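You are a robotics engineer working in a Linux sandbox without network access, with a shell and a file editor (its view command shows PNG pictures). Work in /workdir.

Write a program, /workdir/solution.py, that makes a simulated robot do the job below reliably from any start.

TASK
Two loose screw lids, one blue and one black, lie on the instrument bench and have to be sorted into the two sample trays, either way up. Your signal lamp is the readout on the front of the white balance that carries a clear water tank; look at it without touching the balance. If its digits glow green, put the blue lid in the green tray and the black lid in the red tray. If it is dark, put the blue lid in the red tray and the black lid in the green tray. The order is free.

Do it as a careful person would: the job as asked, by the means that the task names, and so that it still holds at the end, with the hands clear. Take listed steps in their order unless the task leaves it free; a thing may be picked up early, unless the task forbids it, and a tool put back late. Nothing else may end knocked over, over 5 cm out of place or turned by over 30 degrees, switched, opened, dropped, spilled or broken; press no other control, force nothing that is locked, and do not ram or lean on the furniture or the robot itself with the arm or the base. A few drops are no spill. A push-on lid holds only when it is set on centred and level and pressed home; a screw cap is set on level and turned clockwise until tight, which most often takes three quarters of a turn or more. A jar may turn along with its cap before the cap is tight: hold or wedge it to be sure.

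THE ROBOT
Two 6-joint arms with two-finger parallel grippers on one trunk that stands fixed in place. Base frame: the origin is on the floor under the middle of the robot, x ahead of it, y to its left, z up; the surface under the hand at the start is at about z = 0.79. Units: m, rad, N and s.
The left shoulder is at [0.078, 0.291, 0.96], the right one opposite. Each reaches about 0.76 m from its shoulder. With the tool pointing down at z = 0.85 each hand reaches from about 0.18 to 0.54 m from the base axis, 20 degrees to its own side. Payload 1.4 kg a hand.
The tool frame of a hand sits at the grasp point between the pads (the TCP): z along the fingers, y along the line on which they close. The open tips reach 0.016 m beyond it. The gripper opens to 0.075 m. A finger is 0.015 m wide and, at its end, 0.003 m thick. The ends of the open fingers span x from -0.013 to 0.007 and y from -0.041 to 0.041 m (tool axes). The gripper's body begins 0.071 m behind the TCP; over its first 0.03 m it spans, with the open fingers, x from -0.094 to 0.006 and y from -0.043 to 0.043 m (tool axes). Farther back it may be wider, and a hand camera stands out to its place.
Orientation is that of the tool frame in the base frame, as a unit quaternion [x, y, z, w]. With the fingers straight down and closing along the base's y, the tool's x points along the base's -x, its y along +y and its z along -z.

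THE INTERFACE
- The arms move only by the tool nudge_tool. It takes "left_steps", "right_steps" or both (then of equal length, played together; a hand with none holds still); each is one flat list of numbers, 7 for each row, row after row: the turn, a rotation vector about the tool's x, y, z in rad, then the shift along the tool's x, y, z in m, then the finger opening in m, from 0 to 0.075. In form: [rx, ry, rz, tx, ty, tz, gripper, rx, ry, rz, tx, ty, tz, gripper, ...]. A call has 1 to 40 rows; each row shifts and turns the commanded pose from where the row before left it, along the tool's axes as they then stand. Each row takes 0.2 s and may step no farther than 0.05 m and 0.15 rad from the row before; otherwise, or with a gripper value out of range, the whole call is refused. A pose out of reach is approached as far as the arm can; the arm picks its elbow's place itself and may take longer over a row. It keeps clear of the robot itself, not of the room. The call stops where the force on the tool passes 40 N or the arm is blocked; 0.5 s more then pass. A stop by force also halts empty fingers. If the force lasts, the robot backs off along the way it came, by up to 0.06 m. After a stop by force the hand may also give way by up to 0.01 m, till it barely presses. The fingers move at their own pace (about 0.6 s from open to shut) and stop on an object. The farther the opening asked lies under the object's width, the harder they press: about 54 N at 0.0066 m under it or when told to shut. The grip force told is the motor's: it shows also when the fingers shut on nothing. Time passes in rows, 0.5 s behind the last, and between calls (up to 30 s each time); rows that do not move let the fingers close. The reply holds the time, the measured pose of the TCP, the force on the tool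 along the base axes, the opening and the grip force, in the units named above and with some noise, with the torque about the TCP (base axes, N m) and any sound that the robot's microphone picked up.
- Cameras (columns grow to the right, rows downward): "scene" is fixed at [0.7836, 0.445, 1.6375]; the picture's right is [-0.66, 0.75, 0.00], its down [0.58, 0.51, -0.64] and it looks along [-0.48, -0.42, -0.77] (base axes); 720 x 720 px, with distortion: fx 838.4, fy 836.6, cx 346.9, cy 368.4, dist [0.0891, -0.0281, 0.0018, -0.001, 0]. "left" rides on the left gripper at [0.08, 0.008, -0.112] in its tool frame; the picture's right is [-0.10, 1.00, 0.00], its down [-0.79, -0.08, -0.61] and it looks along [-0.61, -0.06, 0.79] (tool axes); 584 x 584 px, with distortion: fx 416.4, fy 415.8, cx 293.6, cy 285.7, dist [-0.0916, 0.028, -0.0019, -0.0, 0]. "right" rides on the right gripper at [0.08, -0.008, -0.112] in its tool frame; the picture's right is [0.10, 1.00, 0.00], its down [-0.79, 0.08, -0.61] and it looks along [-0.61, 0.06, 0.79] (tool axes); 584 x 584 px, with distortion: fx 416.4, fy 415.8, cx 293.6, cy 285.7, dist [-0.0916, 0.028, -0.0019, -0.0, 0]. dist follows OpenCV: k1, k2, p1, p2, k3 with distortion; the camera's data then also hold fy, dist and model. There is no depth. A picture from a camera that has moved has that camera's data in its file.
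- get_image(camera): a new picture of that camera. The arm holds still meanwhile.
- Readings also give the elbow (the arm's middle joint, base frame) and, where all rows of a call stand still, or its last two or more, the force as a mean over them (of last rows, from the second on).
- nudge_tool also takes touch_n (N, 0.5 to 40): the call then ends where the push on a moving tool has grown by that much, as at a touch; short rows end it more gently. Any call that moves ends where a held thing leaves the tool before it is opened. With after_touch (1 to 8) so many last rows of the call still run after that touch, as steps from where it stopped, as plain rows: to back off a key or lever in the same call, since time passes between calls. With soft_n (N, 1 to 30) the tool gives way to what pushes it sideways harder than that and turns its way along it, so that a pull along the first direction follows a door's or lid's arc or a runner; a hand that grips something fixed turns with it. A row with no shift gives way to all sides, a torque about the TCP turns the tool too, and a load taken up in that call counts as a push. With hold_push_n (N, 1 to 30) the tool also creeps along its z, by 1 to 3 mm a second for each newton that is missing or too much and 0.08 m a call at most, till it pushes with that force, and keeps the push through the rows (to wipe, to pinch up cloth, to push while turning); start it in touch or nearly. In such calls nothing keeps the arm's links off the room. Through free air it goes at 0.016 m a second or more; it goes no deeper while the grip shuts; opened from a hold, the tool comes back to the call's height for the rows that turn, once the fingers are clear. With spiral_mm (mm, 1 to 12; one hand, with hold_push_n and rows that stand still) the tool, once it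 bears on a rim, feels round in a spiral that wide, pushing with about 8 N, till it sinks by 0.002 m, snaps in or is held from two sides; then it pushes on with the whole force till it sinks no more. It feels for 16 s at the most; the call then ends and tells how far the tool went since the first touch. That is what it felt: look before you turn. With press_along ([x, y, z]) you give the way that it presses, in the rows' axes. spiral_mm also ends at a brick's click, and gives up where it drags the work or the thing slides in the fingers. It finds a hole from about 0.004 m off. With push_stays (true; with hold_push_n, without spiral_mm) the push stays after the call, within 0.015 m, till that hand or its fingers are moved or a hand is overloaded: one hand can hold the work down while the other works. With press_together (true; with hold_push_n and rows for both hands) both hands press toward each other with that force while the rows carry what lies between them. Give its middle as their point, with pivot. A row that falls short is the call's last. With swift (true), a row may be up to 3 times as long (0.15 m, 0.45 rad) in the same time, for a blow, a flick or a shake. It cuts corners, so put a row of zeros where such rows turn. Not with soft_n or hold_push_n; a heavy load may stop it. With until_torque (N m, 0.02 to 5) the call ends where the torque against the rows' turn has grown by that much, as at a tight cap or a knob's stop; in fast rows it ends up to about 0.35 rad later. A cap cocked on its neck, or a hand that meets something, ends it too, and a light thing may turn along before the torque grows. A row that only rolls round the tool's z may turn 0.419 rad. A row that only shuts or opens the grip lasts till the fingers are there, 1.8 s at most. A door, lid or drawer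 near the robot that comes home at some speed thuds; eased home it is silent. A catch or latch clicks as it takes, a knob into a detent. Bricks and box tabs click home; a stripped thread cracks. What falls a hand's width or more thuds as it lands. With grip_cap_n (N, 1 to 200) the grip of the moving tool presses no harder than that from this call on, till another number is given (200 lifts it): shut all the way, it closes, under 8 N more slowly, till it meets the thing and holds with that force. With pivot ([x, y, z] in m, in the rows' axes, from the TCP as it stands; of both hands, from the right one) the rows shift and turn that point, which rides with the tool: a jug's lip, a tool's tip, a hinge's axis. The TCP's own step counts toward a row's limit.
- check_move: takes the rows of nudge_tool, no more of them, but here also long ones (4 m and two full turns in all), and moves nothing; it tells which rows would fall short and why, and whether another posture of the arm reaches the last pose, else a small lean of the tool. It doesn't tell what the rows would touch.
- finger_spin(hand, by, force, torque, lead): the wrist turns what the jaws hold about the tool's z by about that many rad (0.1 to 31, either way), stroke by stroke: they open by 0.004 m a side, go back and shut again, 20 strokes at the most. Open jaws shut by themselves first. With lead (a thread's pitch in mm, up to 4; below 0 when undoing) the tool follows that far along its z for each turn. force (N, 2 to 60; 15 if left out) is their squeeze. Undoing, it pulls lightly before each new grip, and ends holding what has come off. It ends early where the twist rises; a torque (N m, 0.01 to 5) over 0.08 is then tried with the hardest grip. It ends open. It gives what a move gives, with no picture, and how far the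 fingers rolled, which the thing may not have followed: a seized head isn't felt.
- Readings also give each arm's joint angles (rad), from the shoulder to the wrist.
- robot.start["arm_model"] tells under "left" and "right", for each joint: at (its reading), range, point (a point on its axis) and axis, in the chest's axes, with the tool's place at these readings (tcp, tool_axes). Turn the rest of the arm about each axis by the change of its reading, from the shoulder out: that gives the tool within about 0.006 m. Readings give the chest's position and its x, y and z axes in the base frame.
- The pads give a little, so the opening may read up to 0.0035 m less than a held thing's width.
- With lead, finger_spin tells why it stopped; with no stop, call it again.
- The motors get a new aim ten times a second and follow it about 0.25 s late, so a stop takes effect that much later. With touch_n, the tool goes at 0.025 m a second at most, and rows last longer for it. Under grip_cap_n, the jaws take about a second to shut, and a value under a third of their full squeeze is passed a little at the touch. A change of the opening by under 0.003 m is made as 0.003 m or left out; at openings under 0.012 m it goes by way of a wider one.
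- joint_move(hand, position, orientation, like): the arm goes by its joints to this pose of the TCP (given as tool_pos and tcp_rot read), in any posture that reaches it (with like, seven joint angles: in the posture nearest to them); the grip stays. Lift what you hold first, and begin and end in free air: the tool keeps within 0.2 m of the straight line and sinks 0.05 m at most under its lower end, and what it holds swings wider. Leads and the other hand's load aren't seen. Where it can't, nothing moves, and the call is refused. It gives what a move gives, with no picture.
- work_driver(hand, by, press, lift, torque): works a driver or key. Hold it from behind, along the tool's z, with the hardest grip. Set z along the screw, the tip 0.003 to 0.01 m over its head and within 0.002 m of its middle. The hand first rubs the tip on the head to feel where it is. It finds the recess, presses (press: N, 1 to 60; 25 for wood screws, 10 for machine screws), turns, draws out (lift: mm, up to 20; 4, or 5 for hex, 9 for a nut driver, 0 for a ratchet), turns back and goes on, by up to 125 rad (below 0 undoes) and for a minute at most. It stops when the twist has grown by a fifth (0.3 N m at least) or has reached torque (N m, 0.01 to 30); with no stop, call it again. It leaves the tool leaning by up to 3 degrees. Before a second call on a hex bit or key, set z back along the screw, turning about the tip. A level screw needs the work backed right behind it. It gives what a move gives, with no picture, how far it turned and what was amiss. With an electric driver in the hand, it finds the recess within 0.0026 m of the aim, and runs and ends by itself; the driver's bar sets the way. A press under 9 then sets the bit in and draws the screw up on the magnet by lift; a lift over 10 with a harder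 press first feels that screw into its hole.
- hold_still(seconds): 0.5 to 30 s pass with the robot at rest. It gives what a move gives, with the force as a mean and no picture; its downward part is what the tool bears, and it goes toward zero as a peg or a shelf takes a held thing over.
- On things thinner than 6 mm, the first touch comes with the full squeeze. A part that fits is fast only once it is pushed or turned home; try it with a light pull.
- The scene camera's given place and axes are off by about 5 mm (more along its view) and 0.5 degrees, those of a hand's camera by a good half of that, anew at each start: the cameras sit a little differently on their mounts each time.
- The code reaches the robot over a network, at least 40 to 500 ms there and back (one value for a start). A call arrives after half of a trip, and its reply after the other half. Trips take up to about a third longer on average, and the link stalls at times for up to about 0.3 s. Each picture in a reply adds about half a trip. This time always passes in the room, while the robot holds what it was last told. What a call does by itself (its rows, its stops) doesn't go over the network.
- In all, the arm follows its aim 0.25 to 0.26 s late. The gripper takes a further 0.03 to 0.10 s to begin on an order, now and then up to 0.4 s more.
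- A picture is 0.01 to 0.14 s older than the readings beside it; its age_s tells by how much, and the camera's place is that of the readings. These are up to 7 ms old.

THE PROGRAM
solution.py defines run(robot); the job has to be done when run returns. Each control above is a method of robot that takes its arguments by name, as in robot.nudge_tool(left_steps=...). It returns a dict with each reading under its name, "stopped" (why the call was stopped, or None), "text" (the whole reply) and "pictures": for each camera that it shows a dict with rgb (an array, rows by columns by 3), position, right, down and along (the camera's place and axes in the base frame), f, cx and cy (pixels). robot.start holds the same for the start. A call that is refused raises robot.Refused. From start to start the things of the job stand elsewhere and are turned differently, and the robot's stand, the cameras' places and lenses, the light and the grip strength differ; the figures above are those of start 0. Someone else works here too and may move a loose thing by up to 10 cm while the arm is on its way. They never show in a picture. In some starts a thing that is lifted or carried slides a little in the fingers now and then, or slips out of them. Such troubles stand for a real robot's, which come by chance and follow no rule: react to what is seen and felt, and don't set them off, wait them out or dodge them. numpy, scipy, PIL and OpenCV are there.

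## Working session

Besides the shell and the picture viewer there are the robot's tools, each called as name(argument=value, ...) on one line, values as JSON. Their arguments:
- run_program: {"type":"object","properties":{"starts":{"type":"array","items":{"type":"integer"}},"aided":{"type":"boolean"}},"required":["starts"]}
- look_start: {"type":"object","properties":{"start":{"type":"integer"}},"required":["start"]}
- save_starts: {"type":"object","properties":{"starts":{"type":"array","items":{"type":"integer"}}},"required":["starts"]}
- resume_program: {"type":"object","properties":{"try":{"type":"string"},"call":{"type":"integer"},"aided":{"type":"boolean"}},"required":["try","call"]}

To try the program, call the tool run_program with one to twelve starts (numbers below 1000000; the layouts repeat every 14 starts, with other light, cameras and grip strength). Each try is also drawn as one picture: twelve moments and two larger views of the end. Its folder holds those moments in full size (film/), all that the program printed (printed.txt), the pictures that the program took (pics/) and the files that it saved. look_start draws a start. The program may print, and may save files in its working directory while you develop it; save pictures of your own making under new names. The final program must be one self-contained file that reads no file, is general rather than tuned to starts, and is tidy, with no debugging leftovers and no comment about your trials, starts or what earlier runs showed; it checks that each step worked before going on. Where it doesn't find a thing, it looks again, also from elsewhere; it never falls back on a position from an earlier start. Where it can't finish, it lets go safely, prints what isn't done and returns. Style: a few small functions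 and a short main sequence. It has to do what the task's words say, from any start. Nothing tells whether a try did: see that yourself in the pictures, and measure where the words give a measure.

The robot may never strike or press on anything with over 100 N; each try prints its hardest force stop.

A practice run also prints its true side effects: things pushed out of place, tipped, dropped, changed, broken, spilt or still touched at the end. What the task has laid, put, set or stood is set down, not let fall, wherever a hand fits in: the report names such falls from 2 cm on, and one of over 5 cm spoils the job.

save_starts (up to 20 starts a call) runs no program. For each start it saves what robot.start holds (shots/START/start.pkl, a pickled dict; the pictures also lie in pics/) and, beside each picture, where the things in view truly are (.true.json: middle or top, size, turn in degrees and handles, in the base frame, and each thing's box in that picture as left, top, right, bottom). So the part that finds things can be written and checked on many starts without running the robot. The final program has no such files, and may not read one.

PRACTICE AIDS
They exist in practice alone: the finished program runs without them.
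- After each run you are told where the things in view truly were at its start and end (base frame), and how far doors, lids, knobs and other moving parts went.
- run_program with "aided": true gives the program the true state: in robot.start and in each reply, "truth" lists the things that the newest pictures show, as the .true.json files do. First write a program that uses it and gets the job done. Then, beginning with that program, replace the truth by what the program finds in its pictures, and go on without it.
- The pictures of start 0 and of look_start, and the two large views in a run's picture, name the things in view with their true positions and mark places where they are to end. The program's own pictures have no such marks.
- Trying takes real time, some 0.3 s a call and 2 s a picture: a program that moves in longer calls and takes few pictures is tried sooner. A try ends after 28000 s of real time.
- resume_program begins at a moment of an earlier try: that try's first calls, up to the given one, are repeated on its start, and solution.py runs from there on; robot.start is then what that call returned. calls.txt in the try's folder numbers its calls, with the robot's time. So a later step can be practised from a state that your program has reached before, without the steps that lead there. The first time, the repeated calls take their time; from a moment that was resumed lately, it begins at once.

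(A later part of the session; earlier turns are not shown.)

run_program(starts=[34,36,38,41], aided=true)

```text
start 34: the program ran to its end; ended at 106 s after 77 calls; force stops 0; side effects: none; picture: runs/014_start34/film.png
truly, at the start (base frame, m): cap middle [0.45, -0.07, 0.803], turned -90.0 degrees; tray pass top [0.663, -0.012, 0.794], turned 128.0 degrees; lid middle [0.44, 0.06, 0.798], turned -90.0 degrees; tray hold top [0.467, 0.277, 0.794], turned -116.0 degrees; sample tray middle [0.467, 0.277, 0.807], turned -116.0 degrees; density balance enter button middle [0.586, -0.318, 0.839], slid to -0.0 (shut 0.0, open 0.003); density balance zero button middle [0.586, -0.288, 0.839], slid to -0.0 (shut 0.0, open 0.003); density balance power button middle [0.586, -0.262, 0.839], slid to -0.0 (shut 0.0, open 0.003); fifth instrument bench drawer middle [0.471, 0.145, 0.619], slid to 0.0 (shut 0.0, open 0.36); sixth instrument bench drawer middle [0.471, -0.265, 0.619], slid to 0.0 (shut 0.0, open 0.36); cleaner bottle middle [0.655, 0.358, 0.874], turned -88.0 degrees
truly, at the end (base frame, m): cap middle [0.663, -0.005, 0.807], turned -93.0 degrees; tray pass top [0.665, -0.011, 0.794], turned 128.0 degrees; lid middle [0.47, 0.284, 0.802], turned -61.0 degrees; tray hold top [0.468, 0.277, 0.794], turned -116.0 degrees; sample tray middle [0.468, 0.277, 0.807], turned -116.0 degrees; density balance enter button middle [0.586, -0.318, 0.839], slid to -0.0 (shut 0.0, open 0.003); density balance zero button middle [0.586, -0.288, 0.839], slid to -0.0 (shut 0.0, open 0.003); density balance power button middle [0.586, -0.262, 0.839], slid to -0.0 (shut 0.0, open 0.003); hard rubber durometer lever middle [0.636, 0.48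, 1.097], turned to 0.5 degrees (shut 0.0, open 70.0); cleaner bottle middle [0.655, 0.358, 0.874], turned -88.0 degrees; hard rubber durometer head middle [0.615, 0.54, 1.13], slid to 0.0003 (shut 0.0, open 0.036); sixth instrument bench drawer middle [0.471, -0.265, 0.619], slid to 0.0 (shut 0.0, open 0.36)
truly, parts that move: density balance enter button slides from 0 (shut) to 3 (open) mm: -0 at the start, -0 to -0 on the way, -0 at the end; density balance zero button slides from 0 (shut) to 3 (open) mm: -0 at the start, -0 to -0 on the way, -0 at the end; density balance power button slides from 0 (shut) to 3 (open) mm: -0 at the start, -0 to -0 on the way, -0 at the end; fifth instrument bench drawer slides from 0 (shut) to 360 (open) mm: 0 at the start, 0 to 0 on the way, 0 at the end; sixth instrument bench drawer slides from 0 (shut) to 360 (open) mm: 0 at the start, 0 to 0 on the way, 0 at the end; hard rubber durometer power button slides from 0 (shut) to 3 (open) mm: -0 at the start, -0 to -0 on the way, -0 at the end; hard rubber durometer lever turns from 0 (shut) to 70 (open) degrees: 0.5 at the start, 0.5 to 0.5 on the way, 0.5 at the end; hard rubber durometer head slides from 0 (shut) to 36 (open) mm: 0.3 at the start, 0.3 to 0.3 on the way, 0.3 at the end
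The readout glows.
The blue lid is in the green tray.
The black lid is in the red tray.

start 36: the program ran to its end; ended at 90 s after 72 calls; force stops 0; side effects: none; picture: runs/014_start36/film.png
truly, at the start (base frame, m): cap middle [0.4, -0.12, 0.803], turned -90.0 degrees; tray pass top [0.663, -0.03, 0.794], turned 156.0 degrees; lid middle [0.39, 0.01, 0.798], turned -90.0 degrees; tray hold top [0.41, 0.182, 0.794], turned 94.0 degrees; sample tray middle [0.41, 0.182, 0.807], turned 94.0 degrees; density balance power button middle [0.536, -0.312, 0.839], slid to -0.0 (shut 0.0, open 0.003); cleaner bottle middle [0.577, 0.236, 0.874], turned 46.0 degrees; density balance zero button middle [0.536, -0.338, 0.839], slid to -0.0 (shut 0.0, open 0.003); density balance enter button middle [0.536, -0.368, 0.839], slid to -0.0 (shut 0.0, open 0.003); fifth instrument bench drawer middle [0.421, 0.095, 0.619], slid to 0.0 (shut 0.0, open 0.36); water tank middle [0.66, -0.29, 0.897], turned -90.0 degrees; density balance middle [0.645, -0.29, 0.893], turned -90.0 degrees; sixth instrument bench drawer middle [0.421, -0.315, 0.619], slid to 0.0 (shut 0.0, open 0.36); sample tray middle [0.663, -0.03, 0.807], turned 156.0 degrees; hard rubber durometer power button middle [0.55, 0.432, 0.837], slid to -0.0 (shut 0.0, open 0.003); gauge block middle [0.68, 0.24, 0.795], turned -90.0 degrees
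truly, at the end (base frame, m): cap middle [0.657, -0.028, 0.807], turned -94.0 degrees; tray pass top [0.665, -0.03, 0.794], turned 156.0 degrees; lid middle [0.415, 0.186, 0.802], turned -65.0 degrees; tray hold top [0.41, 0.182, 0.794], turned 94.0 degrees; sample tray middle [0.41, 0.182, 0.807], turned 94.0 degrees; density balance power button middle [0.536, -0.312, 0.839], slid to -0.0 (shut 0.0, open 0.003); density balance zero button middle [0.536, -0.338, 0.839], slid to -0.0 (shut 0.0, open 0.003); density balance enter button middle [0.536, -0.368, 0.839], slid to -0.0 (shut 0.0, open 0.003); hard rubber durometer lever middle [0.586, 0.43, 1.097], turned to 0.5 degrees (shut 0.0, open 70.0); cleaner bottle middle [0.577, 0.236, 0.874], turned 46.0 degrees; hard rubber durometer power button middle [0.55, 0.432, 0.837], slid to -0.0 (shut 0.0, open 0.003); hard rubber durometer head middle [0.565, 0.49, 1.13], slid to 0.0003 (shut 0.0, open 0.036); water tank middle [0.66, -0.29, 0.897], turned -90.0 degrees; hard rubber durometer middle [0.6, 0.49, 0.955], turned -90.0 degrees; density balance middle [0.645, -0.29, 0.893], turned -90.0 degrees; sixth instrument bench drawer middle [0.421, -0.315, 0.619], slid to 0.0 (shut 0.0, open 0.36)
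truly, parts that move: density balance power button slides from 0 (shut) to 3 (open) mm: -0 at the start, -0 to -0 on the way, -0 at the end; density balance zero button slides from 0 (shut) to 3 (open) mm: -0 at the start, -0 to -0 on the way, -0 at the end; density balance enter button slides from 0 (shut) to 3 (open) mm: -0 at the start, -0 to -0 on the way, -0 at the end; fifth instrument bench drawer slides from 0 (shut) to 360 (open) mm: 0 at the start, 0 to 0 on the way, 0 at the end; sixth instrument bench drawer slides from 0 (shut) to 360 (open) mm: 0 at the start, 0 to 0 on the way, 0 at the end; hard rubber durometer power button slides from 0 (shut) to 3 (open) mm: -0 at the start, -0 to -0 on the way, -0 at the end; hard rubber durometer lever turns from 0 (shut) to 70 (open) degrees: 0.5 at the start, 0.5 to 0.5 on the way, 0.5 at the end; hard rubber durometer head slides from 0 (shut) to 36 (open) mm: 0.3 at the start, 0.3 to 0.3 on the way, 0.3 at the end
The readout glows.
The blue lid is in the green tray.
The black lid is in the red tray.

start 38: the program ran to its end; ended at 154 s after 107 calls; force stops 0; side effects: none; picture: runs/014_start38/film.png
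truly, at the start (base frame, m): cap middle [0.4, -0.17, 0.803], turned -90.0 degrees; tray pass top [0.585, -0.085, 0.794], turned -115.0 degrees; lid middle [0.39, -0.04, 0.798], turned -90.0 degrees; tray hold top [0.37, 0.152, 0.794], turned 43.0 degrees; sample tray middle [0.37, 0.152, 0.807], turned 43.0 degrees; density balance power button middle [0.536, -0.362, 0.839], slid to -0.0 (shut 0.0, open 0.003); sample tray middle [0.585, -0.085, 0.807], turned -115.0 degrees; density balance zero button middle [0.536, -0.388, 0.839], slid to -0.0 (shut 0.0, open 0.003); density balance enter button middle [0.536, -0.418, 0.839], slid to -0.0 (shut 0.0, open 0.003); fifth instrument bench drawer middle [0.421, 0.045, 0.619], slid to 0.0 (shut 0.0, open 0.36); water tank middle [0.66, -0.34, 0.897], turned -90.0 degrees; density balance middle [0.645, -0.34, 0.893], turned -90.0 degrees; sixth instrument bench drawer middle [0.421, -0.365, 0.619], slid to 0.0 (shut 0.0, open 0.36)
truly, at the end (base frame, m): cap middle [0.598, -0.088, 0.807], turned -96.0 degrees; tray pass top [0.585, -0.085, 0.794], turned -115.0 degrees; lid middle [0.369, 0.151, 0.802], turned -73.0 degrees; tray hold top [0.373, 0.15, 0.794], turned 44.0 degrees; sample tray middle [0.373, 0.15, 0.807], turned 44.0 degrees; density balance power button middle [0.536, -0.362, 0.839], slid to -0.0 (shut 0.0, open 0.003); density balance zero button middle [0.536, -0.388, 0.839], slid to -0.0 (shut 0.0, open 0.003); hard rubber durometer lever middle [0.586, 0.38, 1.097], turned to 0.5 degrees (shut 0.0, open 70.0); density balance enter button middle [0.536, -0.418, 0.839], slid to -0.0 (shut 0.0, open 0.003); hard rubber durometer head middle [0.565, 0.44, 1.13], slid to 0.0003 (shut 0.0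, open 0.036); hard rubber durometer power button middle [0.55, 0.382, 0.837], slid to -0.0 (shut 0.0, open 0.003); hard rubber durometer middle [0.6, 0.44, 0.955], turned -90.0 degrees; water tank middle [0.66, -0.34, 0.897], turned -90.0 degrees; sixth instrument bench drawer middle [0.421, -0.365, 0.619], slid to 0.0 (shut 0.0, open 0.36); density balance middle [0.645, -0.34, 0.893], turned -90.0 degrees; sample tray middle [0.585, -0.085, 0.807], turned -115.0 degrees
truly, parts that move: density balance power button slides from 0 (shut) to 3 (open) mm: -0 at the start, -0 to -0 on the way, -0 at the end; density balance zero button slides from 0 (shut) to 3 (open) mm: -0 at the start, -0 to -0 on the way, -0 at the end; density balance enter button slides from 0 (shut) to 3 (open) mm: -0 at the start, -0 to -0 on the way, -0 at the end; fifth instrument bench drawer slides from 0 (shut) to 360 (open) mm: 0 at the start, 0 to 0 on the way, 0 at the end; sixth instrument bench drawer slides from 0 (shut) to 360 (open) mm: 0 at the start, 0 to 0 on the way, 0 at the end; hard rubber durometer lever turns from 0 (shut) to 70 (open) degrees: 0.5 at the start, 0.5 to 0.5 on the way, 0.5 at the end; hard rubber durometer head slides from 0 (shut) to 36 (open) mm: 0.3 at the start, 0.3 to 0.3 on the way, 0.3 at the end; hard rubber durometer power button slides from 0 (shut) to 3 (open) mm: -0 at the start, -0 to -0 on the way, -0 at the end
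The readout glows.
The blue lid is in the green tray.
The black lid is in the red tray.

start 41: the program ran to its end; ended at 105 s after 80 calls; force stops 0; side effects: none; picture: runs/014_start41/film.png
truly, at the start (base frame, m): cap middle [0.45, -0.12, 0.803], turned -90.0 degrees; tray pass top [0.667, -0.035, 0.794], turned 174.0 degrees; lid middle [0.44, 0.01, 0.798], turned -90.0 degrees; tray hold top [0.394, 0.159, 0.794], turned 56.0 degrees; sample tray middle [0.394, 0.159, 0.807], turned 56.0 degrees; cleaner bottle middle [0.583, 0.328, 0.874], turned -9.0 degrees; density balance enter button middle [0.586, -0.368, 0.839], slid to -0.0 (shut 0.0, open 0.003); density balance zero button middle [0.586, -0.338, 0.839], slid to -0.0 (shut 0.0, open 0.003); density balance power button middle [0.586, -0.312, 0.839], slid to -0.0 (shut 0.0, open 0.003); fifth instrument bench drawer middle [0.471, 0.095, 0.619], slid to 0.0 (shut 0.0, open 0.36); sample tray middle [0.667, -0.035, 0.807], turned 174.0 degrees
truly, at the end (base frame, m): cap middle [0.656, -0.023, 0.807], turned -102.0 degrees; tray pass top [0.669, -0.034, 0.794], turned 174.0 degrees; lid middle [0.395, 0.164, 0.802], turned -74.0 degrees; tray hold top [0.394, 0.159, 0.794], turned 56.0 degrees; sample tray middle [0.394, 0.159, 0.807], turned 56.0 degrees; cleaner bottle middle [0.583, 0.328, 0.874], turned -9.0 degrees; density balance power button middle [0.586, -0.312, 0.839], slid to -0.0 (shut 0.0, open 0.003); density balance zero button middle [0.586, -0.338, 0.839], slid to -0.0 (shut 0.0, open 0.003); density balance enter button middle [0.586, -0.368, 0.839], slid to -0.0 (shut 0.0, open 0.003); hard rubber durometer lever middle [0.636, 0.43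, 1.097], turned to 0.5 degrees (shut 0.0, open 70.0); hard rubber durometer power button middle [0.6, 0.432, 0.837], slid to -0.0 (shut 0.0, open 0.003); hard rubber durometer head middle [0.615, 0.49, 1.13], slid to 0.0003 (shut 0.0, open 0.036); sixth instrument bench drawer middle [0.471, -0.315, 0.619], slid to 0.0 (shut 0.0, open 0.36); hard rubber durometer middle [0.65, 0.49, 0.955], turned -90.0 degrees; water tank middle [0.71, -0.29, 0.897], turned -90.0 degrees
truly, parts that move: density balance enter button slides from 0 (shut) to 3 (open) mm: -0 at the start, -0 to -0 on the way, -0 at the end; density balance zero button slides from 0 (shut) to 3 (open) mm: -0 at the start, -0 to -0 on the way, -0 at the end; density balance power button slides from 0 (shut) to 3 (open) mm: -0 at the start, -0 to -0 on the way, -0 at the end; fifth instrument bench drawer slides from 0 (shut) to 360 (open) mm: 0 at the start, 0 to 0 on the way, 0 at the end; sixth instrument bench drawer slides from 0 (shut) to 360 (open) mm: 0 at the start, 0 to 0 on the way, 0 at the end; hard rubber durometer lever turns from 0 (shut) to 70 (open) degrees: 0.5 at the start, 0.5 to 0.5 on the way, 0.5 at the end; hard rubber durometer head slides from 0 (shut) to 36 (open) mm: 0.3 at the start, 0.3 to 0.3 on the way, 0.3 at the end; hard rubber durometer power button slides from 0 (shut) to 3 (open) mm: -0 at the start, -0 to -0 on the way, -0 at the end
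The readout glows.
The blue lid is in the green tray.
The black lid is in the red tray.
```

```bash
cd /workdir; wc -l dev/main.py; cat dev/main.py
```

```text
726 dev/main.py
"""Sort the blue and the black lid into the sample trays, as the balance's readout tells.

Things are found by fitting their outlines to the pictures. A place is an array
(x, y, z of the foot, yaw) in the base frame. Leans and yaws of a hand are in degrees.
"""
from collections import namedtuple
from functools import partial
from itertools import chain

import cv2
import numpy as np
from scipy.spatial.transform import Rotation

# An upright block with rounded corners, and the room that a hand should leave round it.
Shape = namedtuple("Shape", "half corner height margin")
# A pose of a hand over the bench.
Plan = namedtuple("Plan", "cost spot yaw lean")

BENCH_Z = 0.79
READOUT_Z = 0.838
TRAY_FLOOR, TRAY_WALL = 0.004, 0.003
LIDS = ("blue lid", "black lid")
TRAYS = ("green tray", "red tray")
SHAPES = {
    "blue lid": Shape((0.023, 0.023), 0.023, 0.026, 0.02),
    "black lid": Shape((0.021, 0.021), 0.021, 0.016, 0.02),
    "green tray": Shape((0.085, 0.065), 0.012, 0.035, 0.027),
    "red tray": Shape((0.085, 0.065), 0.012, 0.035, 0.027),
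    "bottle": Shape((0.042, 0.042), 0.042, 0.168, 0.06),
    "balance": Shape((0.145, 0.105), 0.005, 0.055, 0.055),
    "tank": Shape((0.105, 0.085), 0.005, 0.206, 0.06),
    "arm mount": Shape((0.178, 0.43), 0.005, 0.103, 0.02),
}
FROM_READOUT = {"balance": 0.112 - 0.04j, "tank": 0.155 - 0.04j}  # behind it + i * to its left
LEAST_SCORE = {"blue lid": 0.3, "black lid": 0.5, "green tray": 0.3, "red tray": 0.3, "bottle": 0.5}
TRUST_IN_BLACK = {"scene": 0.35, "right": 0.7, "left": 0.7}  # from afar, much else looks like that lid
CAMERAS = {"scene": 0.01, "right": 0.07, "left": 0.07}  # how far each may be turned from its reading

ARM_BASE = {"left": np.array([0.06, 0.3]), "right": np.array([0.06, -0.3])}
INWARD = {"left": -1, "right": 1}
SHOULDER_OUT, SHOULDER_Z, WRIST_REACH = 0.02, 0.96, 0.508
WRIST = np.array([-0.044, 0.0, -0.24])  # in the tool frame
PAD = np.array([-0.003, 0.0, 0.008])    # in the tool frame: where a lid is held
OPEN, SHUT, GRIP_N = 0.075, 0.0, 25
HOVER = 0.07
TOUCH = 100  # the crowding of a pose that all but touches a thing which it has no business with
MIDDLE = np.array([0.38, 0, BENCH_Z, 0])  # of the part of the bench that both hands reach
ATTEMPTS = 12


class Setback(Exception):
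    """A step did not work out."""


def apart(a, b):
    return np.hypot(a[0] - b[0], a[1] - b[1])


def grid(*axes):
    return np.stack(np.meshgrid(*axes), -1).reshape(-1, len(axes))


def ramp(values, low, high):
    return np.clip((values - low) / (high - low), 0, 1)


# ---------------------------------------------------------------- seeing

class View:
    """An undistorted picture, with a map for each thing of how much the pixels look like it."""

    def __init__(self, reply, camera):
        picture = reply["pictures"][camera]
        lens = np.array([[picture["f"], 0, picture["cx"]],
                         [0, picture.get("fy", picture["f"]), picture["cy"]], [0, 0, 1]])
        distortion = np.array(picture.get("dist", np.zeros(5)), float)
        rgb = cv2.undistort(np.asarray(picture["rgb"], np.uint8), lens, distortion)
        self.camera, self.eye = camera, np.array(picture["position"])
        self.matrix = lens @ np.array([picture["right"], picture["down"], picture["along"]])
        self.log_rgb = np.log(cv2.GaussianBlur(rgb.astype(np.float32), (0, 0), 0.7) + 8)
        r, g, b = cv2.split(self.log_rgb)
        self.likeness = {
            "blue lid": ramp(b - np.maximum(r, g), 0.2, 0.5),
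            "black lid": -(self.log_rgb.max(2) + 1.5 * abs(r - g + 0.15)) / 0.3,
            "shade": self.log_rgb.max(2),
            "colour": ramp(np.ptp(self.log_rgb, axis=2), 0.15, 0.3),
            "green tray": ramp(g - np.maximum(r, b), 0.1, 0.3),
            "red tray": ramp(r - np.maximum(g, b), 0.35, 0.65),
            "bottle": 2 * np.maximum(self.log_rgb.min(2) - 4.2, 0),
            "stripe": ramp(np.minimum(g, b + 0.15) - r, 0.15, 0.3) * ramp(g, 4.2, 4.5),
        }

    def sample(self, name, flat, z):
        """The likeness at points given as x + iy and z; NaN outside the picture."""
        points = np.dstack(np.broadcast_arrays(flat.real, flat.imag, z))
        seen = (points - self.eye) @ self.matrix.T
        pixels = np.clip(seen[..., :2] / np.maximum(seen[..., 2:], 1e-3), -9, 9999)
        return cv2.remap(self.likeness[name], pixels.astype(np.float32), None,
                         cv2.INTER_LINEAR, borderValue=np.nan)

    def error(self, place):
        """How far off a place may be that was found in this view."""
        return CAMERAS[self.camera] * np.linalg.norm(place[:3] - self.eye)

    def on_level(self, pixels, z):
        """Where the rays through these pixels meet the level z."""
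        rays = np.c_[pixels, np.ones(len(pixels))] @ np.linalg.inv(self.matrix).T
        return self.eye[:2] + rays[:, :2] * (z - self.eye[2]) / np.minimum(rays[:, 2:], -1e-6)


def silhouette(view, name, places):
    """For each place: points on the thing's outline (x + iy), their normals and their z."""
    shape = SHAPES[name]
    angles = (np.arange(32) + 0.5) * np.pi / 16
    rays = np.c_[np.cos(angles), np.sin(angles)]
    border = rays / abs(rays / shape.half).max(1, keepdims=True) @ [1, 1j]
    inner = np.array(shape.half) - shape.corner
    core = np.clip(border.real, -inner[0], inner[0]) + 1j * np.clip(border.imag, -inner[1], inner[1])
    x, y, z, yaw = places.T[..., None]
    normals = (border - core) / abs(border - core) * np.exp(1j * yaw)
    edge = x + 1j * y + core * np.exp(1j * yaw) + shape.corner * normals
    sight = edge - complex(*view.eye[:2])
    away = (normals * sight.conj()).real / abs(sight)
    if name == "bottle":  # only its foot and its straight sides
        return edge, normals * (away < 0.5), z + 0.11 * ramp(away, -0.5, 0.5)
    return edge, normals, z + shape.height * (away > 0)


def edge_contrast(view, name, edge, normals, z, gap):
    """How much more like the thing the picture is just within an edge than just beyond it."""
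    inside, outside = (view.sample(name, edge + d * normals, z) for d in (-gap, gap))
    contrast = np.clip(inside - outside, -1, 1)
    if name in TRAYS + ("bottle",):  # their colour must not go on beyond the outline
        contrast -= ramp(outside, 0.5, 1.5) * abs(normals)
    return np.nan_to_num(contrast)


def outline_scores(view, name, places, gap):
    """For each place, the share of the thing's outline that the picture bears out."""
    scores = []
    for part in np.array_split(places, len(places) // 8000 + 1):
        edge, normals, z = silhouette(view, name, part)
        contrast = edge_contrast(view, name, edge, normals, z, gap)
        if name == "black lid":
            top = part[:, 2:3] + SHAPES[name].height
            # Where its top gleams like the bench, the near rim stands in for the far one.
            rim = np.roll(-edge_contrast(view, name, edge, normals, top, gap), 16, axis=1)
            contrast = np.where(z == top, contrast + 0.6 * (1 - contrast) * rim.clip(0), contrast)
            # Unlike a shadow or a label, it stands out all round, and its top is plain and grey.
            weaker_half = np.sort(contrast.reshape(-1, 8, 4).mean(2))[:, :4].mean(1, keepdims=True)
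            shade, colour = (np.nan_to_num(view.sample(kind, edge - 0.008 * normals, top))
                             for kind in ("shade", "colour"))
            plain = (1 - colour.mean(1)) * (1 - 0.35 * ramp(shade.std(1), 0.07, 0.16))
            contrast = (contrast + weaker_half) / 2 * plain[:, None]
        scores.append(contrast.sum(1) / abs(normals).sum(1).clip(1))
    return np.concatenate(scores)


def sightings(view, name, middle=(0.5, 0.0), span=(0.32, 0.46), heights=(0.0,)):
    """The best few separate (score, place) of a thing in a patch of the bench."""
    step, yaws = (0.012, np.arange(18) * np.pi / 18) if name in TRAYS else (0.004, [0])
    xs, ys = (np.arange(m - s, m + s, step) for m, s in zip(middle, span))
    places = grid(xs, ys, BENCH_Z + np.array(heights), yaws)
    scores = outline_scores(view, name, places, SHAPES[name].half[1] * 0.15)
    found = []
    while len(found) < 4 and scores.max() > LEAST_SCORE[name]:
        found.append((scores.max(), places[scores.argmax()]))
        scores[apart(places.T, found[-1][1]) < 2.5 * SHAPES[name].half[0]] = 0
    return found


def refine(view, name, place, free_height):
    """Fit a place closely. From near by, the thing's size in the picture gives its height too."""
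    for step in np.array([0.002, 0.0015, 0.001, 0.0006]) * (2 if name in TRAYS else 1):
        steps = np.arange(-3, 4) * step
        shifts = grid(steps, steps, steps if free_height else [0], steps * 10 if name in TRAYS else [0])
        ray = place[:3] - view.eye
        shifts[:, :2] += shifts[:, 2:3] * ray[:2] / ray[2]
        places = place + shifts
        places = places[abs(places[:, 2] - BENCH_Z - 0.005) < 0.025]
        scores = outline_scores(view, name, places, 2.2 * step)
        place = places[scores > scores.max() - 0.01].mean(0)
    return place


def support(name, group):
    """How well sightings (view, score, place) of one place bear a thing out; 1 is a fair proof."""
    trust = TRUST_IN_BLACK if name == "black lid" else {}
    return sum((score / LEAST_SCORE[name]) ** 2 * trust.get(view.camera, 1) for view, score, _ in group)


def find(views, name, possible, enough=1):
    """The place on which the views agree best, as the truest that shows it well has it; or None."""
    seen = [(view, score, place) for view in views for score, place in sightings(view, name)
            if possible(place)]
    groups = [[s for s in seen if apart(s[2], place) < 0.06] for _, _, place in seen]
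    group = max(groups, key=partial(support, name), default=[])
    if support(name, group) < enough:
        return None
    good = [s for s in group if s[1] > 0.6 * max(score for _, score, _ in group)]
    view, _, place = min(good, key=lambda s: s[0].error(s[2]))
    return refine(view, name, place, free_height=False)


def glows(view, contour):
    """True for bright digits on green, False for a dark window; None if it is not on white."""
    window = cv2.drawContours(np.zeros(view.log_rgb.shape[:2], np.uint8), [contour], 0, 1, cv2.FILLED)
    depth, outside = (cv2.distanceTransform(mask, cv2.DIST_L2, 3) for mask in (window, 1 - window))
    panel = view.log_rgb[(outside > 1) & (outside < 4)]
    white = np.percentile(panel.min(1), 30)
    if np.percentile(np.ptp(panel, axis=1), 70) > 0.35 or white < 4.5:
        return None
    r, g, b = view.log_rgb[depth > 0.35 * depth.max()].T
    digits, green = np.mean(g > white - 0.3), np.mean(g - np.maximum(r, b) > 0.25)
    if digits > 0.08 and green > 0.15:
        return True
    return False if digits < 0.02 else None


def find_readout(view):
    """The window beside the teal stripe on the white balance: (whether it glows, place) or None."""
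    white = cv2.dilate(view.log_rgb.min(2), np.ones((31, 31)))
    dark = (view.log_rgb.max(2) < white - 0.6).astype(np.uint8)
    for contour in cv2.findContours(dark, cv2.RETR_LIST, cv2.CHAIN_APPROX_NONE)[0]:
        flat = view.on_level(contour[:, 0], READOUT_Z).astype(np.float32)
        middle, sides, angle = cv2.minAreaRect(flat)
        if not (0.07 < max(sides) < 0.125 and 0.013 < min(sides) < 0.055
                and cv2.contourArea(flat) > 0.65 * sides[0] * sides[1]):
            continue
        across = np.radians(angle + 90 * (sides[0] > sides[1]))
        beside = np.linspace(0.6, 1.4, 9)[:, None] * min(sides) + 1j * np.linspace(-0.03, 0.03, 13)
        for yaw in (across, across + np.pi):
            stripe = view.sample("stripe", complex(*middle) + beside * np.exp(1j * yaw), READOUT_Z)
            glowing = glows(view, contour) if np.nan_to_num(stripe).max(0).mean() > 0.5 else None
            if glowing is not None:
                return glowing, np.array([*middle, BENCH_Z, yaw])
    return None


# ---------------------------------------------------------------- planning

def beyond_edge(name, place, points):
    """How far points lie outside a thing's footprint; negative within it."""
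    shape = SHAPES[name]
    local = (points[..., 0] - place[0] + 1j * (points[..., 1] - place[1])) * np.exp(-1j * place[3])
    return box_distance(abs(local.real) - shape.half[0] + shape.corner,
                        abs(local.imag) - shape.half[1] + shape.corner) - shape.corner


def box_distance(a, b):
    """The signed distance to a box, from the signed distances to its faces along two axes."""
    return np.hypot(np.maximum(a, 0), np.maximum(b, 0)) + np.minimum(np.maximum(a, b), 0)


def crowding(obstacles, centres, radii):
    """For each set of balls, how deep it comes into the obstacles' margins; 1 is a touch."""
    total = 0
    for name, place in obstacles.items():
        aside = beyond_edge(name, place, centres)
        if name in TRAYS:
            aside = np.maximum(aside, -aside - TRAY_WALL)
        gap = (box_distance(aside, centres[..., 2] - BENCH_Z - SHAPES[name].height) - radii).min(-1)
        total = total + np.maximum(1 - gap / SHAPES[name].margin, 0) ** 2
        if name not in TRAYS + LIDS:
            total = total + TOUCH * (gap < SHAPES[name].margin / 4)
    return total


def hand_balls(opening, lid=None):
    """Centres (tool frame) and radii of balls that fill the hand, its camera and a held lid."""
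    balls = [(0.08, 0, -0.112, 0.02), (0.04, 0, -0.125, 0.01), (-0.044, 0, -0.13, 0.035),
             (-0.044, 0, -0.18, 0.035), (-0.105, 0, -0.167, 0.045), (*WRIST, 0.05)]
    for side in (-1, 1):
        balls += [(x, side * 0.025, -0.09, 0.025) for x in (-0.015, -0.07)]
        for z, back, radius in ((0.014, -0.011, 0.002), (0.0, -0.013, 0.003), (-0.015, -0.016, 0.005),
                                (-0.03, -0.025, 0.008), (-0.045, -0.04, 0.01), (-0.06, -0.075, 0.013)):
            balls += [(x, side * (opening / 2 + radius), z, radius) for x in (0.007 - radius, back)]
    if lid:
        balls.append((*PAD, SHAPES[lid].corner))
    return np.array(balls)[:, :3], np.array(balls)[:, 3]


def hand_pose(hand, spot, yaw, lean, height=0.0):
    """TCP and rotation that put the pads over a spot (or many), the tips at a height above it.

    The fingers close level. They lean from straight down, away from the arm's base turned by yaw.
    """
    way = spot[..., :2] - ARM_BASE[hand]
    heading, lean = np.arctan2(way[..., 1], way[..., 0]) + np.radians(yaw), np.radians(lean)
    rotation = Rotation.from_euler("ZY", np.stack([heading, np.pi - lean], -1))
    position = spot[..., :3] - rotation.apply(PAD)
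    position[..., 2] += 0.008 * np.cos(lean) + 0.01 * np.sin(lean) + height
    return position, rotation


def arm_stretch(hand, position, rotation):
    """The distance from the shoulder to the wrist."""
    wrist = position + rotation.apply(WRIST)
    return np.hypot(apart(wrist.T, ARM_BASE[hand]) - SHOULDER_OUT, wrist[..., 2] - SHOULDER_Z)
< truncated lines 302-404 >

    def travel(self, hand, position, rotation, opening):
        """Go to a pose by the lowest and straightest way that is clear of what has been seen."""
        here, turned = self.pose(hand)
        turn = (turned.inv() * rotation).as_rotvec()
        turns = turned * Rotation.from_rotvec(np.linspace(0, 1, 17)[:, None] * turn)
        centres, radii = hand_balls(max(opening, self.width(hand)), self.held[hand])
        centres = centres @ turns.as_matrix().transpose(0, 2, 1)
        obstacles = self.obstacles(self.held[hand])
        at_ends = crowding(obstacles, np.array([here + centres[0], position + centres[-1]]), radii).max()
        ways = []
        for bend, level in grid([0, 0.5, 1], [0, 0.09, 0.11, 0.15, 0.2]):
            line = way_between(here, position, BENCH_Z + level, bend)
            tight = crowding(obstacles, line[:, None] + centres, radii).max()
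            ways.append((max(tight - at_ends, 0) + 1.5 * level + 0.06 * bend, bend, line))
        cost, bend, line = min(ways, key=lambda way: way[0])
        if cost > TOUCH / 2:
            raise Setback(f"the {hand} hand has no clear way")
        self.settle(hand, line[0], turned, opening, within=0.008)
        if bend:
            self.settle(hand, line[8], turns[8], opening, within=0.02)
        self.settle(hand, line[-1], rotation, opening, within=0.02)
        self.settle(hand, position, rotation, opening)

    def lower(self, hand, position, rotation, opening):
        """Sink in short steps till the soft arm rests on something; gives its height over the pose."""
        self.move(hand, position + [0, 0, 0.012], rotation, opening, step=0.008)
        stalls, strain = 0, 0
        for _ in range(8):
            before = self.pose(hand)[0][2]
            self.move(hand, np.array([*position[:2], before - 0.006]), rotation, opening, step=0.004)
            now = self.pose(hand)[0][2]
            stalls = stalls + 1 if now > before - 0.002 else 0
            strain = max(strain + now - before + 0.006, 0)
            if stalls >= (1 if now < position[2] + 0.003 else 2) or now < position[2] - 0.018:
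                break
        here, turned = self.pose(hand)
        self.move(hand, here + [0, 0, 0.8 * strain], turned, opening)  # stop pressing
        return now - position[2]

    def rise(self, hand, opening):
        """Go up, clear of the trays' rims."""
        position, rotation = self.pose(hand)
        if position[2] < BENCH_Z + HOVER:
            position[2] = BENCH_Z + HOVER + 0.025
            self.move(hand, *within_reach(hand, position, rotation), opening, step=0.015)

    def park(self, hand, yaw=35, lean=25):
        """Hold a hand high on its own side, its camera looking over the bench."""
        spot = np.array([*ARM_BASE[hand] + [0.23, 0], BENCH_Z])
        self.travel(hand, *hand_pose(hand, spot, INWARD[hand] * yaw, lean, 0.21), SHUT)

    def make_way_for(self, hand):
        self.park("left" if hand == "right" else "right")

    def look_at(self, place, hands=tuple(ARM_BASE)):
        """A view from a little above and before a place, by the hand that gets there most easily."""
        options = []
        for hand in hands:
            way = place[:2] - ARM_BASE[hand]
            back = max(0.07, np.linalg.norm(way) - 0.5)
            spot = np.array([*place[:2] - back * way / np.linalg.norm(way), BENCH_Z + 0.04])
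            plan = best_plan(hand, spot[None], hand_balls(OPEN), self.obstacles(self.held[hand]), 25)
            options.append((plan.cost + 5 * apart(spot, self.pose(hand)[0]), hand, plan))
        _, hand, plan = min(options)
        self.make_way_for(hand)
        self.hover(hand, plan, SHUT if self.held[hand] else OPEN)
        return self.view(hand)

    def look_round(self):
        """Views of the bench from ever other poses of the hands, and at last into the trays."""
        for yaw, lean in ((35, 25), (60, 30), (5, 30), (35, 5), (-25, 15)):
            for hand in ARM_BASE:
                self.park(hand, yaw, lean)
            yield [self.view(camera) for camera in CAMERAS]
        for tray in TRAYS:
            if tray in self.places:
                yield [self.look_at(self.places[tray])]

    def possible(self, name, place):
        """Not within another thing, and not where a close look has missed the thing."""
        others, room = (("balance",) + TRAYS, 0.03) if name == "bottle" else (("balance",), 0)
        return (all(beyond_edge(other, self.places[other], place) > room for other in others
                    if other in self.places)
                and all(apart(place, there) > 0.03 for what, there in self.missed if what == name))

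    def note(self, views, enough=1):
        """Find the loose things in the views and keep their places; gives the names found."""
        found = set()
        for name in (name for name in LEAST_SCORE if name not in self.held.values()):
            place = find(views, name, partial(self.possible, name), enough)
            if place is not None:
                self.places[name] = place
                found.add(name)
        return found

    def locate(self, *names):
        """Look till these things are found, on ever fainter signs, noting the others on the way."""
        missing = set(names)
        for count, views in enumerate(self.look_round()):
            missing -= self.note(views, enough=0.78 ** count)
            if not missing:
                return
        self.missed.clear()
        raise Setback("could not find the " + " and the ".join(sorted(missing)))

    def look_closely(self, view, name, near):
        """Find a thing anew in a view from near by; gives how far it is from `near`, or inf."""
        seen = [s for s in sightings(view, name, near[:2], (0.13, 0.13), (-0.012, 0, 0.012))
                if beyond_edge("balance", self.places["balance"], s[1]) > 0]
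        if not seen:
            return np.inf
        _, place = max(seen, key=lambda s: s[0] - 3 * apart(s[1], near))
        self.places[name] = refine(view, name, place, free_height=True)
        return apart(self.places[name], near)

    def lies_in(self, lid, tray):
        return beyond_edge(tray, self.places[tray], self.places[lid]) < 0

    def plan_grasp(self, hand, lid, lean):
        spots = self.places[lid][None, :3]
        return best_plan(hand, spots, hand_balls(OPEN), self.obstacles(lid), min(lean, 35))

    def plan_release(self, hand, lid, tray, lean=15):
        """Into the tray or, if that is None, onto free bench that both hands reach."""
        if tray:
            spots = spots_round(self.places[tray], (0.05, 0.03), BENCH_Z + TRAY_FLOOR)
        else:
            spots = spots_round(MIDDLE, (0.05, 0.12), BENCH_Z)
            for name in TRAYS:
                spots = spots[beyond_edge(name, self.places[name], spots) > 0]
        balls = hand_balls(2 * SHAPES[lid].corner + 0.014, lid)
        return best_plan(hand, spots, balls, self.obstacles(lid), lean)

    def hover(self, hand, plan, opening):
        """Go above a planned pose."""
        if np.isinf(plan.cost):
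            raise Setback(f"the {hand} hand has no room or reach for the next step")
        self.travel(hand, *hand_pose(hand, plan.spot, plan.yaw, plan.lean, HOVER), opening)


# ---------------------------------------------------------------- the job

def read_lamp(worker, first_views):
    """Whether the readout glows, by a clear vote of the views. Notes where the balance stands."""
    votes = []
    for views in chain([first_views], worker.look_round()):
        votes += [(view, *found) for view in views if (found := find_readout(view))]
        lead = sum(1 if glowing else -1 for _, glowing, _ in votes)
        if abs(lead) >= 3:
            break
    if lead == 0:
        raise Setback("could not read the balance's readout")
    agreeing = [(view, place) for view, glowing, place in votes if glowing == (lead > 0)]
    middle, heading = np.average([(complex(*place[:2]), np.exp(1j * place[3])) for _, place in agreeing],
                                 axis=0, weights=[view.error(place) ** -2 for view, place in agreeing])
    for name, offset in FROM_READOUT.items():
        flat = middle + offset * heading / abs(heading)
        worker.places[name] = np.array([flat.real, flat.imag, BENCH_Z, np.angle(heading)])
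    return lead > 0


def choose_hand(worker, lid, tray):
    """The hand with the most room at both ends of the way, its goal and its lean there.

    If no hand reaches both the lid and the tray, the goal is None: the middle of the bench.
    """
    for goal in (tray, None):
        options = []
        for hand in ARM_BASE:
            release = worker.plan_release(hand, lid, goal)
            options.append((release.cost + worker.plan_grasp(hand, lid, release.lean).cost, hand, release.lean))
        cost, hand, lean = min(options)
        if np.isfinite(cost):
            return hand, goal, lean
    worker.missed.append((lid, worker.places[lid]))
    raise Setback(f"no hand can get at the {lid}")


def follow(worker, hand, lid):
    """Look at the lid from the hand; gives how far it lies from where it was expected, or inf."""
    return worker.look_closely(worker.view(hand), lid, worker.places[lid])


def look_again(worker, hand, lid):
    """Step back to find a lid that has got out of sight."""
    place = worker.places[lid]
    if np.isinf(worker.look_closely(worker.look_at(place, [hand]), lid, place)):
        worker.missed.append((lid, place))
        raise Setback(f"the {lid} is not where it was seen")


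def straddle(worker, hand, lid, plan):
    """Lower the open fingers round the lid; tells whether it then lies between the pads."""
    for _ in range(3):
        short = worker.lower(hand, *hand_pose(hand, worker.places[lid], plan.yaw, plan.lean), OPEN)
        if short > 0.011 or 0.02 < follow(worker, hand, lid) < np.inf:
            break
        position, rotation = worker.pose(hand)
        off = worker.places[lid][:2] - (position + rotation.apply(PAD))[:2]
        x, y, z = rotation.inv().apply([*off, 0])
        if np.hypot(x, z) < 0.007 and abs(y) < 0.011:
            return True
    return False


def pick_up(worker, hand, lid, lean):
    """Come down round the lid, looking at each stage, and lift it. Gives the hand's lean."""
    for _ in range(5):
        worker.rise(hand, OPEN)
        plan = worker.plan_grasp(hand, lid, lean)
        worker.hover(hand, plan, OPEN)
        moved = follow(worker, hand, lid)
        if moved < 0.02:
            worker.travel(hand, *hand_pose(hand, worker.places[lid], plan.yaw, plan.lean, 0.045), OPEN)
            moved = follow(worker, hand, lid)
        if np.isinf(moved):
            look_again(worker, hand, lid)
        elif moved < 0.02 and straddle(worker, hand, lid, plan):
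            worker.held[hand] = lid
            worker.set_fingers(hand, SHUT)
            worker.rise(hand, SHUT)
            worker.missed.clear()
            return plan.lean
    raise Setback(f"could not get the fingers round the {lid}")


def let_go(worker, hand, spot):
    lid = worker.held[hand]
    opening = 2 * SHAPES[lid].corner + 0.014
    worker.held[hand], worker.places[lid] = None, np.array([*spot, 0])
    worker.set_fingers(hand, opening)
    worker.rise(hand, opening)


def deliver(worker, hand, tray, lean):
    """Look where the held lid is to go, lower it there and let go once it rests on the floor."""
    lid = worker.held[hand]
    for tolerance in (0.015, 0.015, 0.022, 0.03):
        goal = worker.places[tray] if tray else MIDDLE
        view = worker.look_at(goal, [hand])
        if tray and np.isinf(worker.look_closely(view, tray, goal)):
            worker.locate(tray)
            continue
        worker.look_closely(view, next(other for other in LIDS if other != lid), goal)
        plan = worker.plan_release(hand, lid, tray, lean)
        worker.hover(hand, plan, SHUT)
        if worker.lower(hand, *hand_pose(hand, plan.spot, plan.yaw, plan.lean), SHUT) < tolerance:
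            return let_go(worker, hand, plan.spot)
        worker.rise(hand, SHUT)
    raise Setback(f"could not set the {lid} down")


def inspect(worker, lid, tray):
    """Look into the tray; tells whether the lid is there."""
    goal = worker.places[tray]
    view = worker.look_at(goal)
    both_seen = all(np.isfinite(worker.look_closely(view, name, goal)) for name in (lid, tray))
    return both_seen and worker.lies_in(lid, tray)


def sort_lid(worker, lid, tray):
    """One attempt at a lid; tells whether it has been seen to lie in its tray."""
    worker.locate(lid, tray)
    if lid in worker.fallen:  # even if it fell into its tray, it is set down properly
        worker.fallen.remove(lid)
    elif worker.lies_in(lid, tray) and inspect(worker, lid, tray):
        return True
    hand, goal, lean = choose_hand(worker, lid, tray)
    worker.make_way_for(hand)
    lean = pick_up(worker, hand, lid, lean)
    deliver(worker, hand, goal, lean)
    if goal and not inspect(worker, lid, tray):  # the tray's wall may hide it
        worker.locate(lid, tray)
    return worker.lies_in(lid, tray)


def recover(worker):
    """Lift the hands clear, and set a lid that is still held down on the bench."""
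    for hand in ARM_BASE:
        try:
            worker.rise(hand, SHUT if worker.held[hand] else worker.width(hand))
            if worker.held[hand]:
                deliver(worker, hand, None, 15)
        except Setback as setback:
            print("While clearing the hands:", setback)


def sort_lids(worker, goals):
    """Work till a last look finds nothing amiss; gives the lids that are not in their trays."""
    left_over, setbacks = list(goals), 0
    for _ in range(ATTEMPTS):
        try:
            if left_over and sort_lid(worker, left_over[0], goals[left_over[0]]):
                left_over.pop(0)
            if not left_over:
                seen = worker.note(next(worker.look_round()))
                left_over = [lid for lid in goals if lid in seen and not worker.lies_in(lid, goals[lid])]
                if not left_over:
                    break
        except Setback as setback:
            print("Trying again:", setback)
            recover(worker)
            setbacks += 1
            if setbacks % 2 == 0:  # the other lid may be in the way
                left_over.reverse()
    return left_over


def run(robot):
    worker = Worker(robot)
    try:
        first_views = [View(robot.start, camera) for camera in CAMERAS]
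        lit = read_lamp(worker, first_views)
        print("The readout glows." if lit else "The readout is dark.")
        goals = dict(zip(LIDS, TRAYS if lit else TRAYS[::-1]))
        worker.note(first_views)
        left_over = sort_lids(worker, goals)
        for lid in goals:
            print(f"Not done: the {lid} is not" if lid in left_over else f"The {lid} is", f"in the {goals[lid]}.")
        for hand in ARM_BASE:
            worker.park(hand)
    except Setback as setback:
        print("Not done:", setback)
```

```bash
cd /workdir; cat dev/hook.py; echo ------; cat dev/flip.py; echo ------; cat dev/shift.py; echo -----; cat dev/drop.py; echo ----; cat dev/summ.sh; ls runs | tail -20
```

```text
# ======================= development logging (not part of the final file)
import pickle as _pk
_run = run
import builtins as _b
_lines=[]
def print(*a,**k):
    t=' '.join(str(x) for x in a); _lines.append(t)
    if not t.startswith('  '): _b.print(t)
np.set_printoptions(suppress=True, precision=4, linewidth=200)
_TN={'blue lid':'cap','black lid':'lid','green tray':'tray pass','red tray':'tray hold','bottle':'cleaner bottle'}
_truth={}; _log=[]
class _Rec:
    def __init__(s, robot): s.r=robot; s.start=robot.start; s.Refused=robot.Refused; s.n=0
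    def _t(s,o):
        s.n+=1
        for t in o.get('truth',[]) or []: _truth[t['name']]=t
    def get_image(s, **k):
        o=s.r.get_image(**k); s._t(o); return o
    def nudge_tool(s, **k):
        o=s.r.nudge_tool(**k); s._t(o); h='left' if 'left_steps' in k else 'right'
        _log.append((s.n,h,{q:o[q] for q in o if q.startswith(('left_','right_','t')) and q not in('text','truth')}))
        R=Rotation.from_quat(o[h+'_tcp_rot']); z=R.apply([0,0,1])
        print(f"  #{s.n} t={o['t']} {h} rows={len(k[h+'_steps'])//7}",o[h+'_tool_pos'],'lean %.0f'%np.degrees(np.arccos(-z[2])),'w',o[h+'_width'],'g',o[h+'_grip_force'],'F',o[h+'_contact_force'],(o['stopped'] or '')[:120],[l[:150] for l in o['text'].split('\n') if 'sound' in l or 'short' in l or 'heard' in l] or '')
        return o
def _err(name,p):
    t=_truth.get(_TN.get(name))
    if not t or p is None: return ''
    c=t.get('centre',t.get('top')); z=t['foot_top_z'][0] if 'foot_top_z' in t else 0.79
    return 'err mm '+str(np.round((p[:3]-[c[0],c[1],z])*1000).astype(int))+(' tilt %s'%t['tilt'] if t.get('tilt') else '')
_lc=Worker.look_closely
def _look(self,view,name,*a,**k):
    hand=min(ARM_BASE,key=lambda h:np.linalg.norm(self.pose(h)[0]-view.eye))
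    m=_lc(self,view,name,*a,**k); p,R=self.pose(hand)
    print('  look',hand,name,None if np.isinf(m) else round(m*1000),self.places.get(name),_err(name,self.places.get(name)),'rel',np.round((self.places[name][:3]-p-R.apply(PAD))*1000) if name in self.places else ''); return m
Worker.look_closely=_look
_nt=Worker.note
def _note(self,views,**k):
    f=_nt(self,views,**k); print('  note','; '.join(f'{n} {np.round(self.places[n][:2],3)} {_err(n,self.places[n])}' for n in LEAST_SCORE if n in f)); return f
_lw=Worker.lower
def _lower(self,*a):
    o=_lw(self,*a); print('  lower -> %.1f mm'%(o*1000),'xy err',np.round((self.pose(a[0])[0]-a[1])[:2]*1000)); return o
Worker.lower=_lower
Worker.note=_note
_bp=best_plan
def best_plan(hand,spots,*a):
    p=_bp(hand,spots,*a); print('  plan',hand,len(spots),'cost %.2f'%p.cost,p.spot,'yaw',p.yaw,'lean',p.lean); return p
_in=inspect
def inspect(w,lid,tray):
    o=_in(w,lid,tray); print('  in tray',lid,o,'edge %.0f'%(1000*beyond_edge(tray,w.places[tray],w.places[lid])),'dz %.0f'%(1000*(w.places[lid][2]-w.places[tray][2]))); return o
_fr=find_readout
def find_readout(v):
    o=_fr(v); print('  readout',o); return o
def run(robot):
    for t in robot.start.get('truth',[]) or []: _truth[t['name']]=t
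    _log.append((0,'left',{q:robot.start[q] for q in robot.start if q.startswith(('left_','right_'))}))
    try: _run(_Rec(robot))
    finally: _pk.dump(_log,open('moves.pkl','wb')); open('log.txt','w').write('\n'.join(_lines)+'\n')
------
# test of the recovery: each lid is let go tilted till it lands another way up
_count={}; _dl=deliver
def deliver(w,hand,tray,lean):
    lid=w.held[hand]
    if not _truth[_TN[lid]].get('tilt') and _count.get(lid,0)<(3 if lid=='black lid' else 1):
        _count[lid]=_count.get(lid,0)+1
        spot=np.array([0.44,-0.05 if hand=='right' else 0.03,BENCH_Z]); w.travel(hand,*hand_pose(hand,spot,0,lean,0.1),SHUT)
        w.move(hand,*hand_pose(hand,spot,0,90,0.09),SHUT)
        w.readings=w.robot.nudge_tool(**{hand+'_steps':[0.,0,0,0,0,0,0.06]*3}); print('TEST: dropped',lid)
        w.move(hand,*hand_pose(hand,spot,0,35,0.1),SHUT)
    return _dl(w,hand,tray,lean)
------
# test of the recovery: things are not where they were seen
_rng2=None; _shifted=set(); _ch=choose_hand
def choose_hand(w,lid,tray):
    global _rng2
    if _rng2 is None: _rng2=np.random.default_rng(1+int(np.asarray(w.robot.start['pictures']['scene']['rgb'],int).sum()))
    for n in (lid,tray):
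        if n not in _shifted:
            _shifted.add(n)
            for _ in range(99):
                a=_rng2.uniform(0,6.3); p=w.places[n]+_rng2.uniform(.06,.1)*np.array([np.cos(a),np.sin(a),0,0])
                if p[0]<0.68 and all(beyond_edge(o,q,p)>(0.03 if n==lid else 0.07) for o,q in w.places.items() if o!=n and o not in LIDS): break
            else: continue
            print('TEST: shifted',n,np.round(p-w.places[n],2)[:2]); w.places[n]=p
    return _ch(w,lid,tray)
-----
# test of the recovery: the fingers open once for each lid somewhere on its way
_rng=None; _dropped=set(); _mv=Worker.move
def _move(self,hand,position,rotation,opening,step=0.03):
    global _rng
    if _rng is None: _rng=np.random.default_rng(int(np.asarray(self.robot.start['pictures']['scene']['rgb'],int).sum()))
    lid=self.held[hand]; here,turned=self.pose(hand)
    if lid and lid not in _dropped and here[2]>0.85 and np.linalg.norm(position-here)>0.05 and _rng.random()<0.7:
        _dropped.add(lid); f=_rng.uniform(0.1,0.8); shift=(position-here)*f; n=int(np.linalg.norm(shift)/0.03)+2
        rows=[[0,0,0,*turned.inv().apply(shift/n),0.0 if k<n-2 else 0.06] for k in range(n)]
        self.readings=self.robot.nudge_tool(**{hand+'_steps':[float(x) for r in rows for x in r]})
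        print('TEST: dropped',lid,'at',np.round(self.pose(hand)[0],2))
    return _mv(self,hand,position,rotation,opening,step)
Worker.move=_move
----
#!/bin/bash
# notable lines of runs
for d in "$@"; do echo "=== $d"; grep -E "Trying|While|Not done|look |lower ->|in tray|out of reach|stopped|sound|readout (glows|is)|Traceback|Error" $d/log.txt | sed -E 's/\[ ?[-0-9. ]+\] err/err/; s/array\(//g; s/ +/ /g; s/\["(left|right) hand out of reach.*short by/OUT OF REACH/' | cut -c1-130; done
011_start22
011_start23
011_start24
011_start26
011_start27
012_start1001
012_start2002
012_start3003
012_start40004
012_start50005
012_start600006
013_start28
013_start29
013_start31
013_start32
013_start33
014_start34
014_start36
014_start38
014_start41
```

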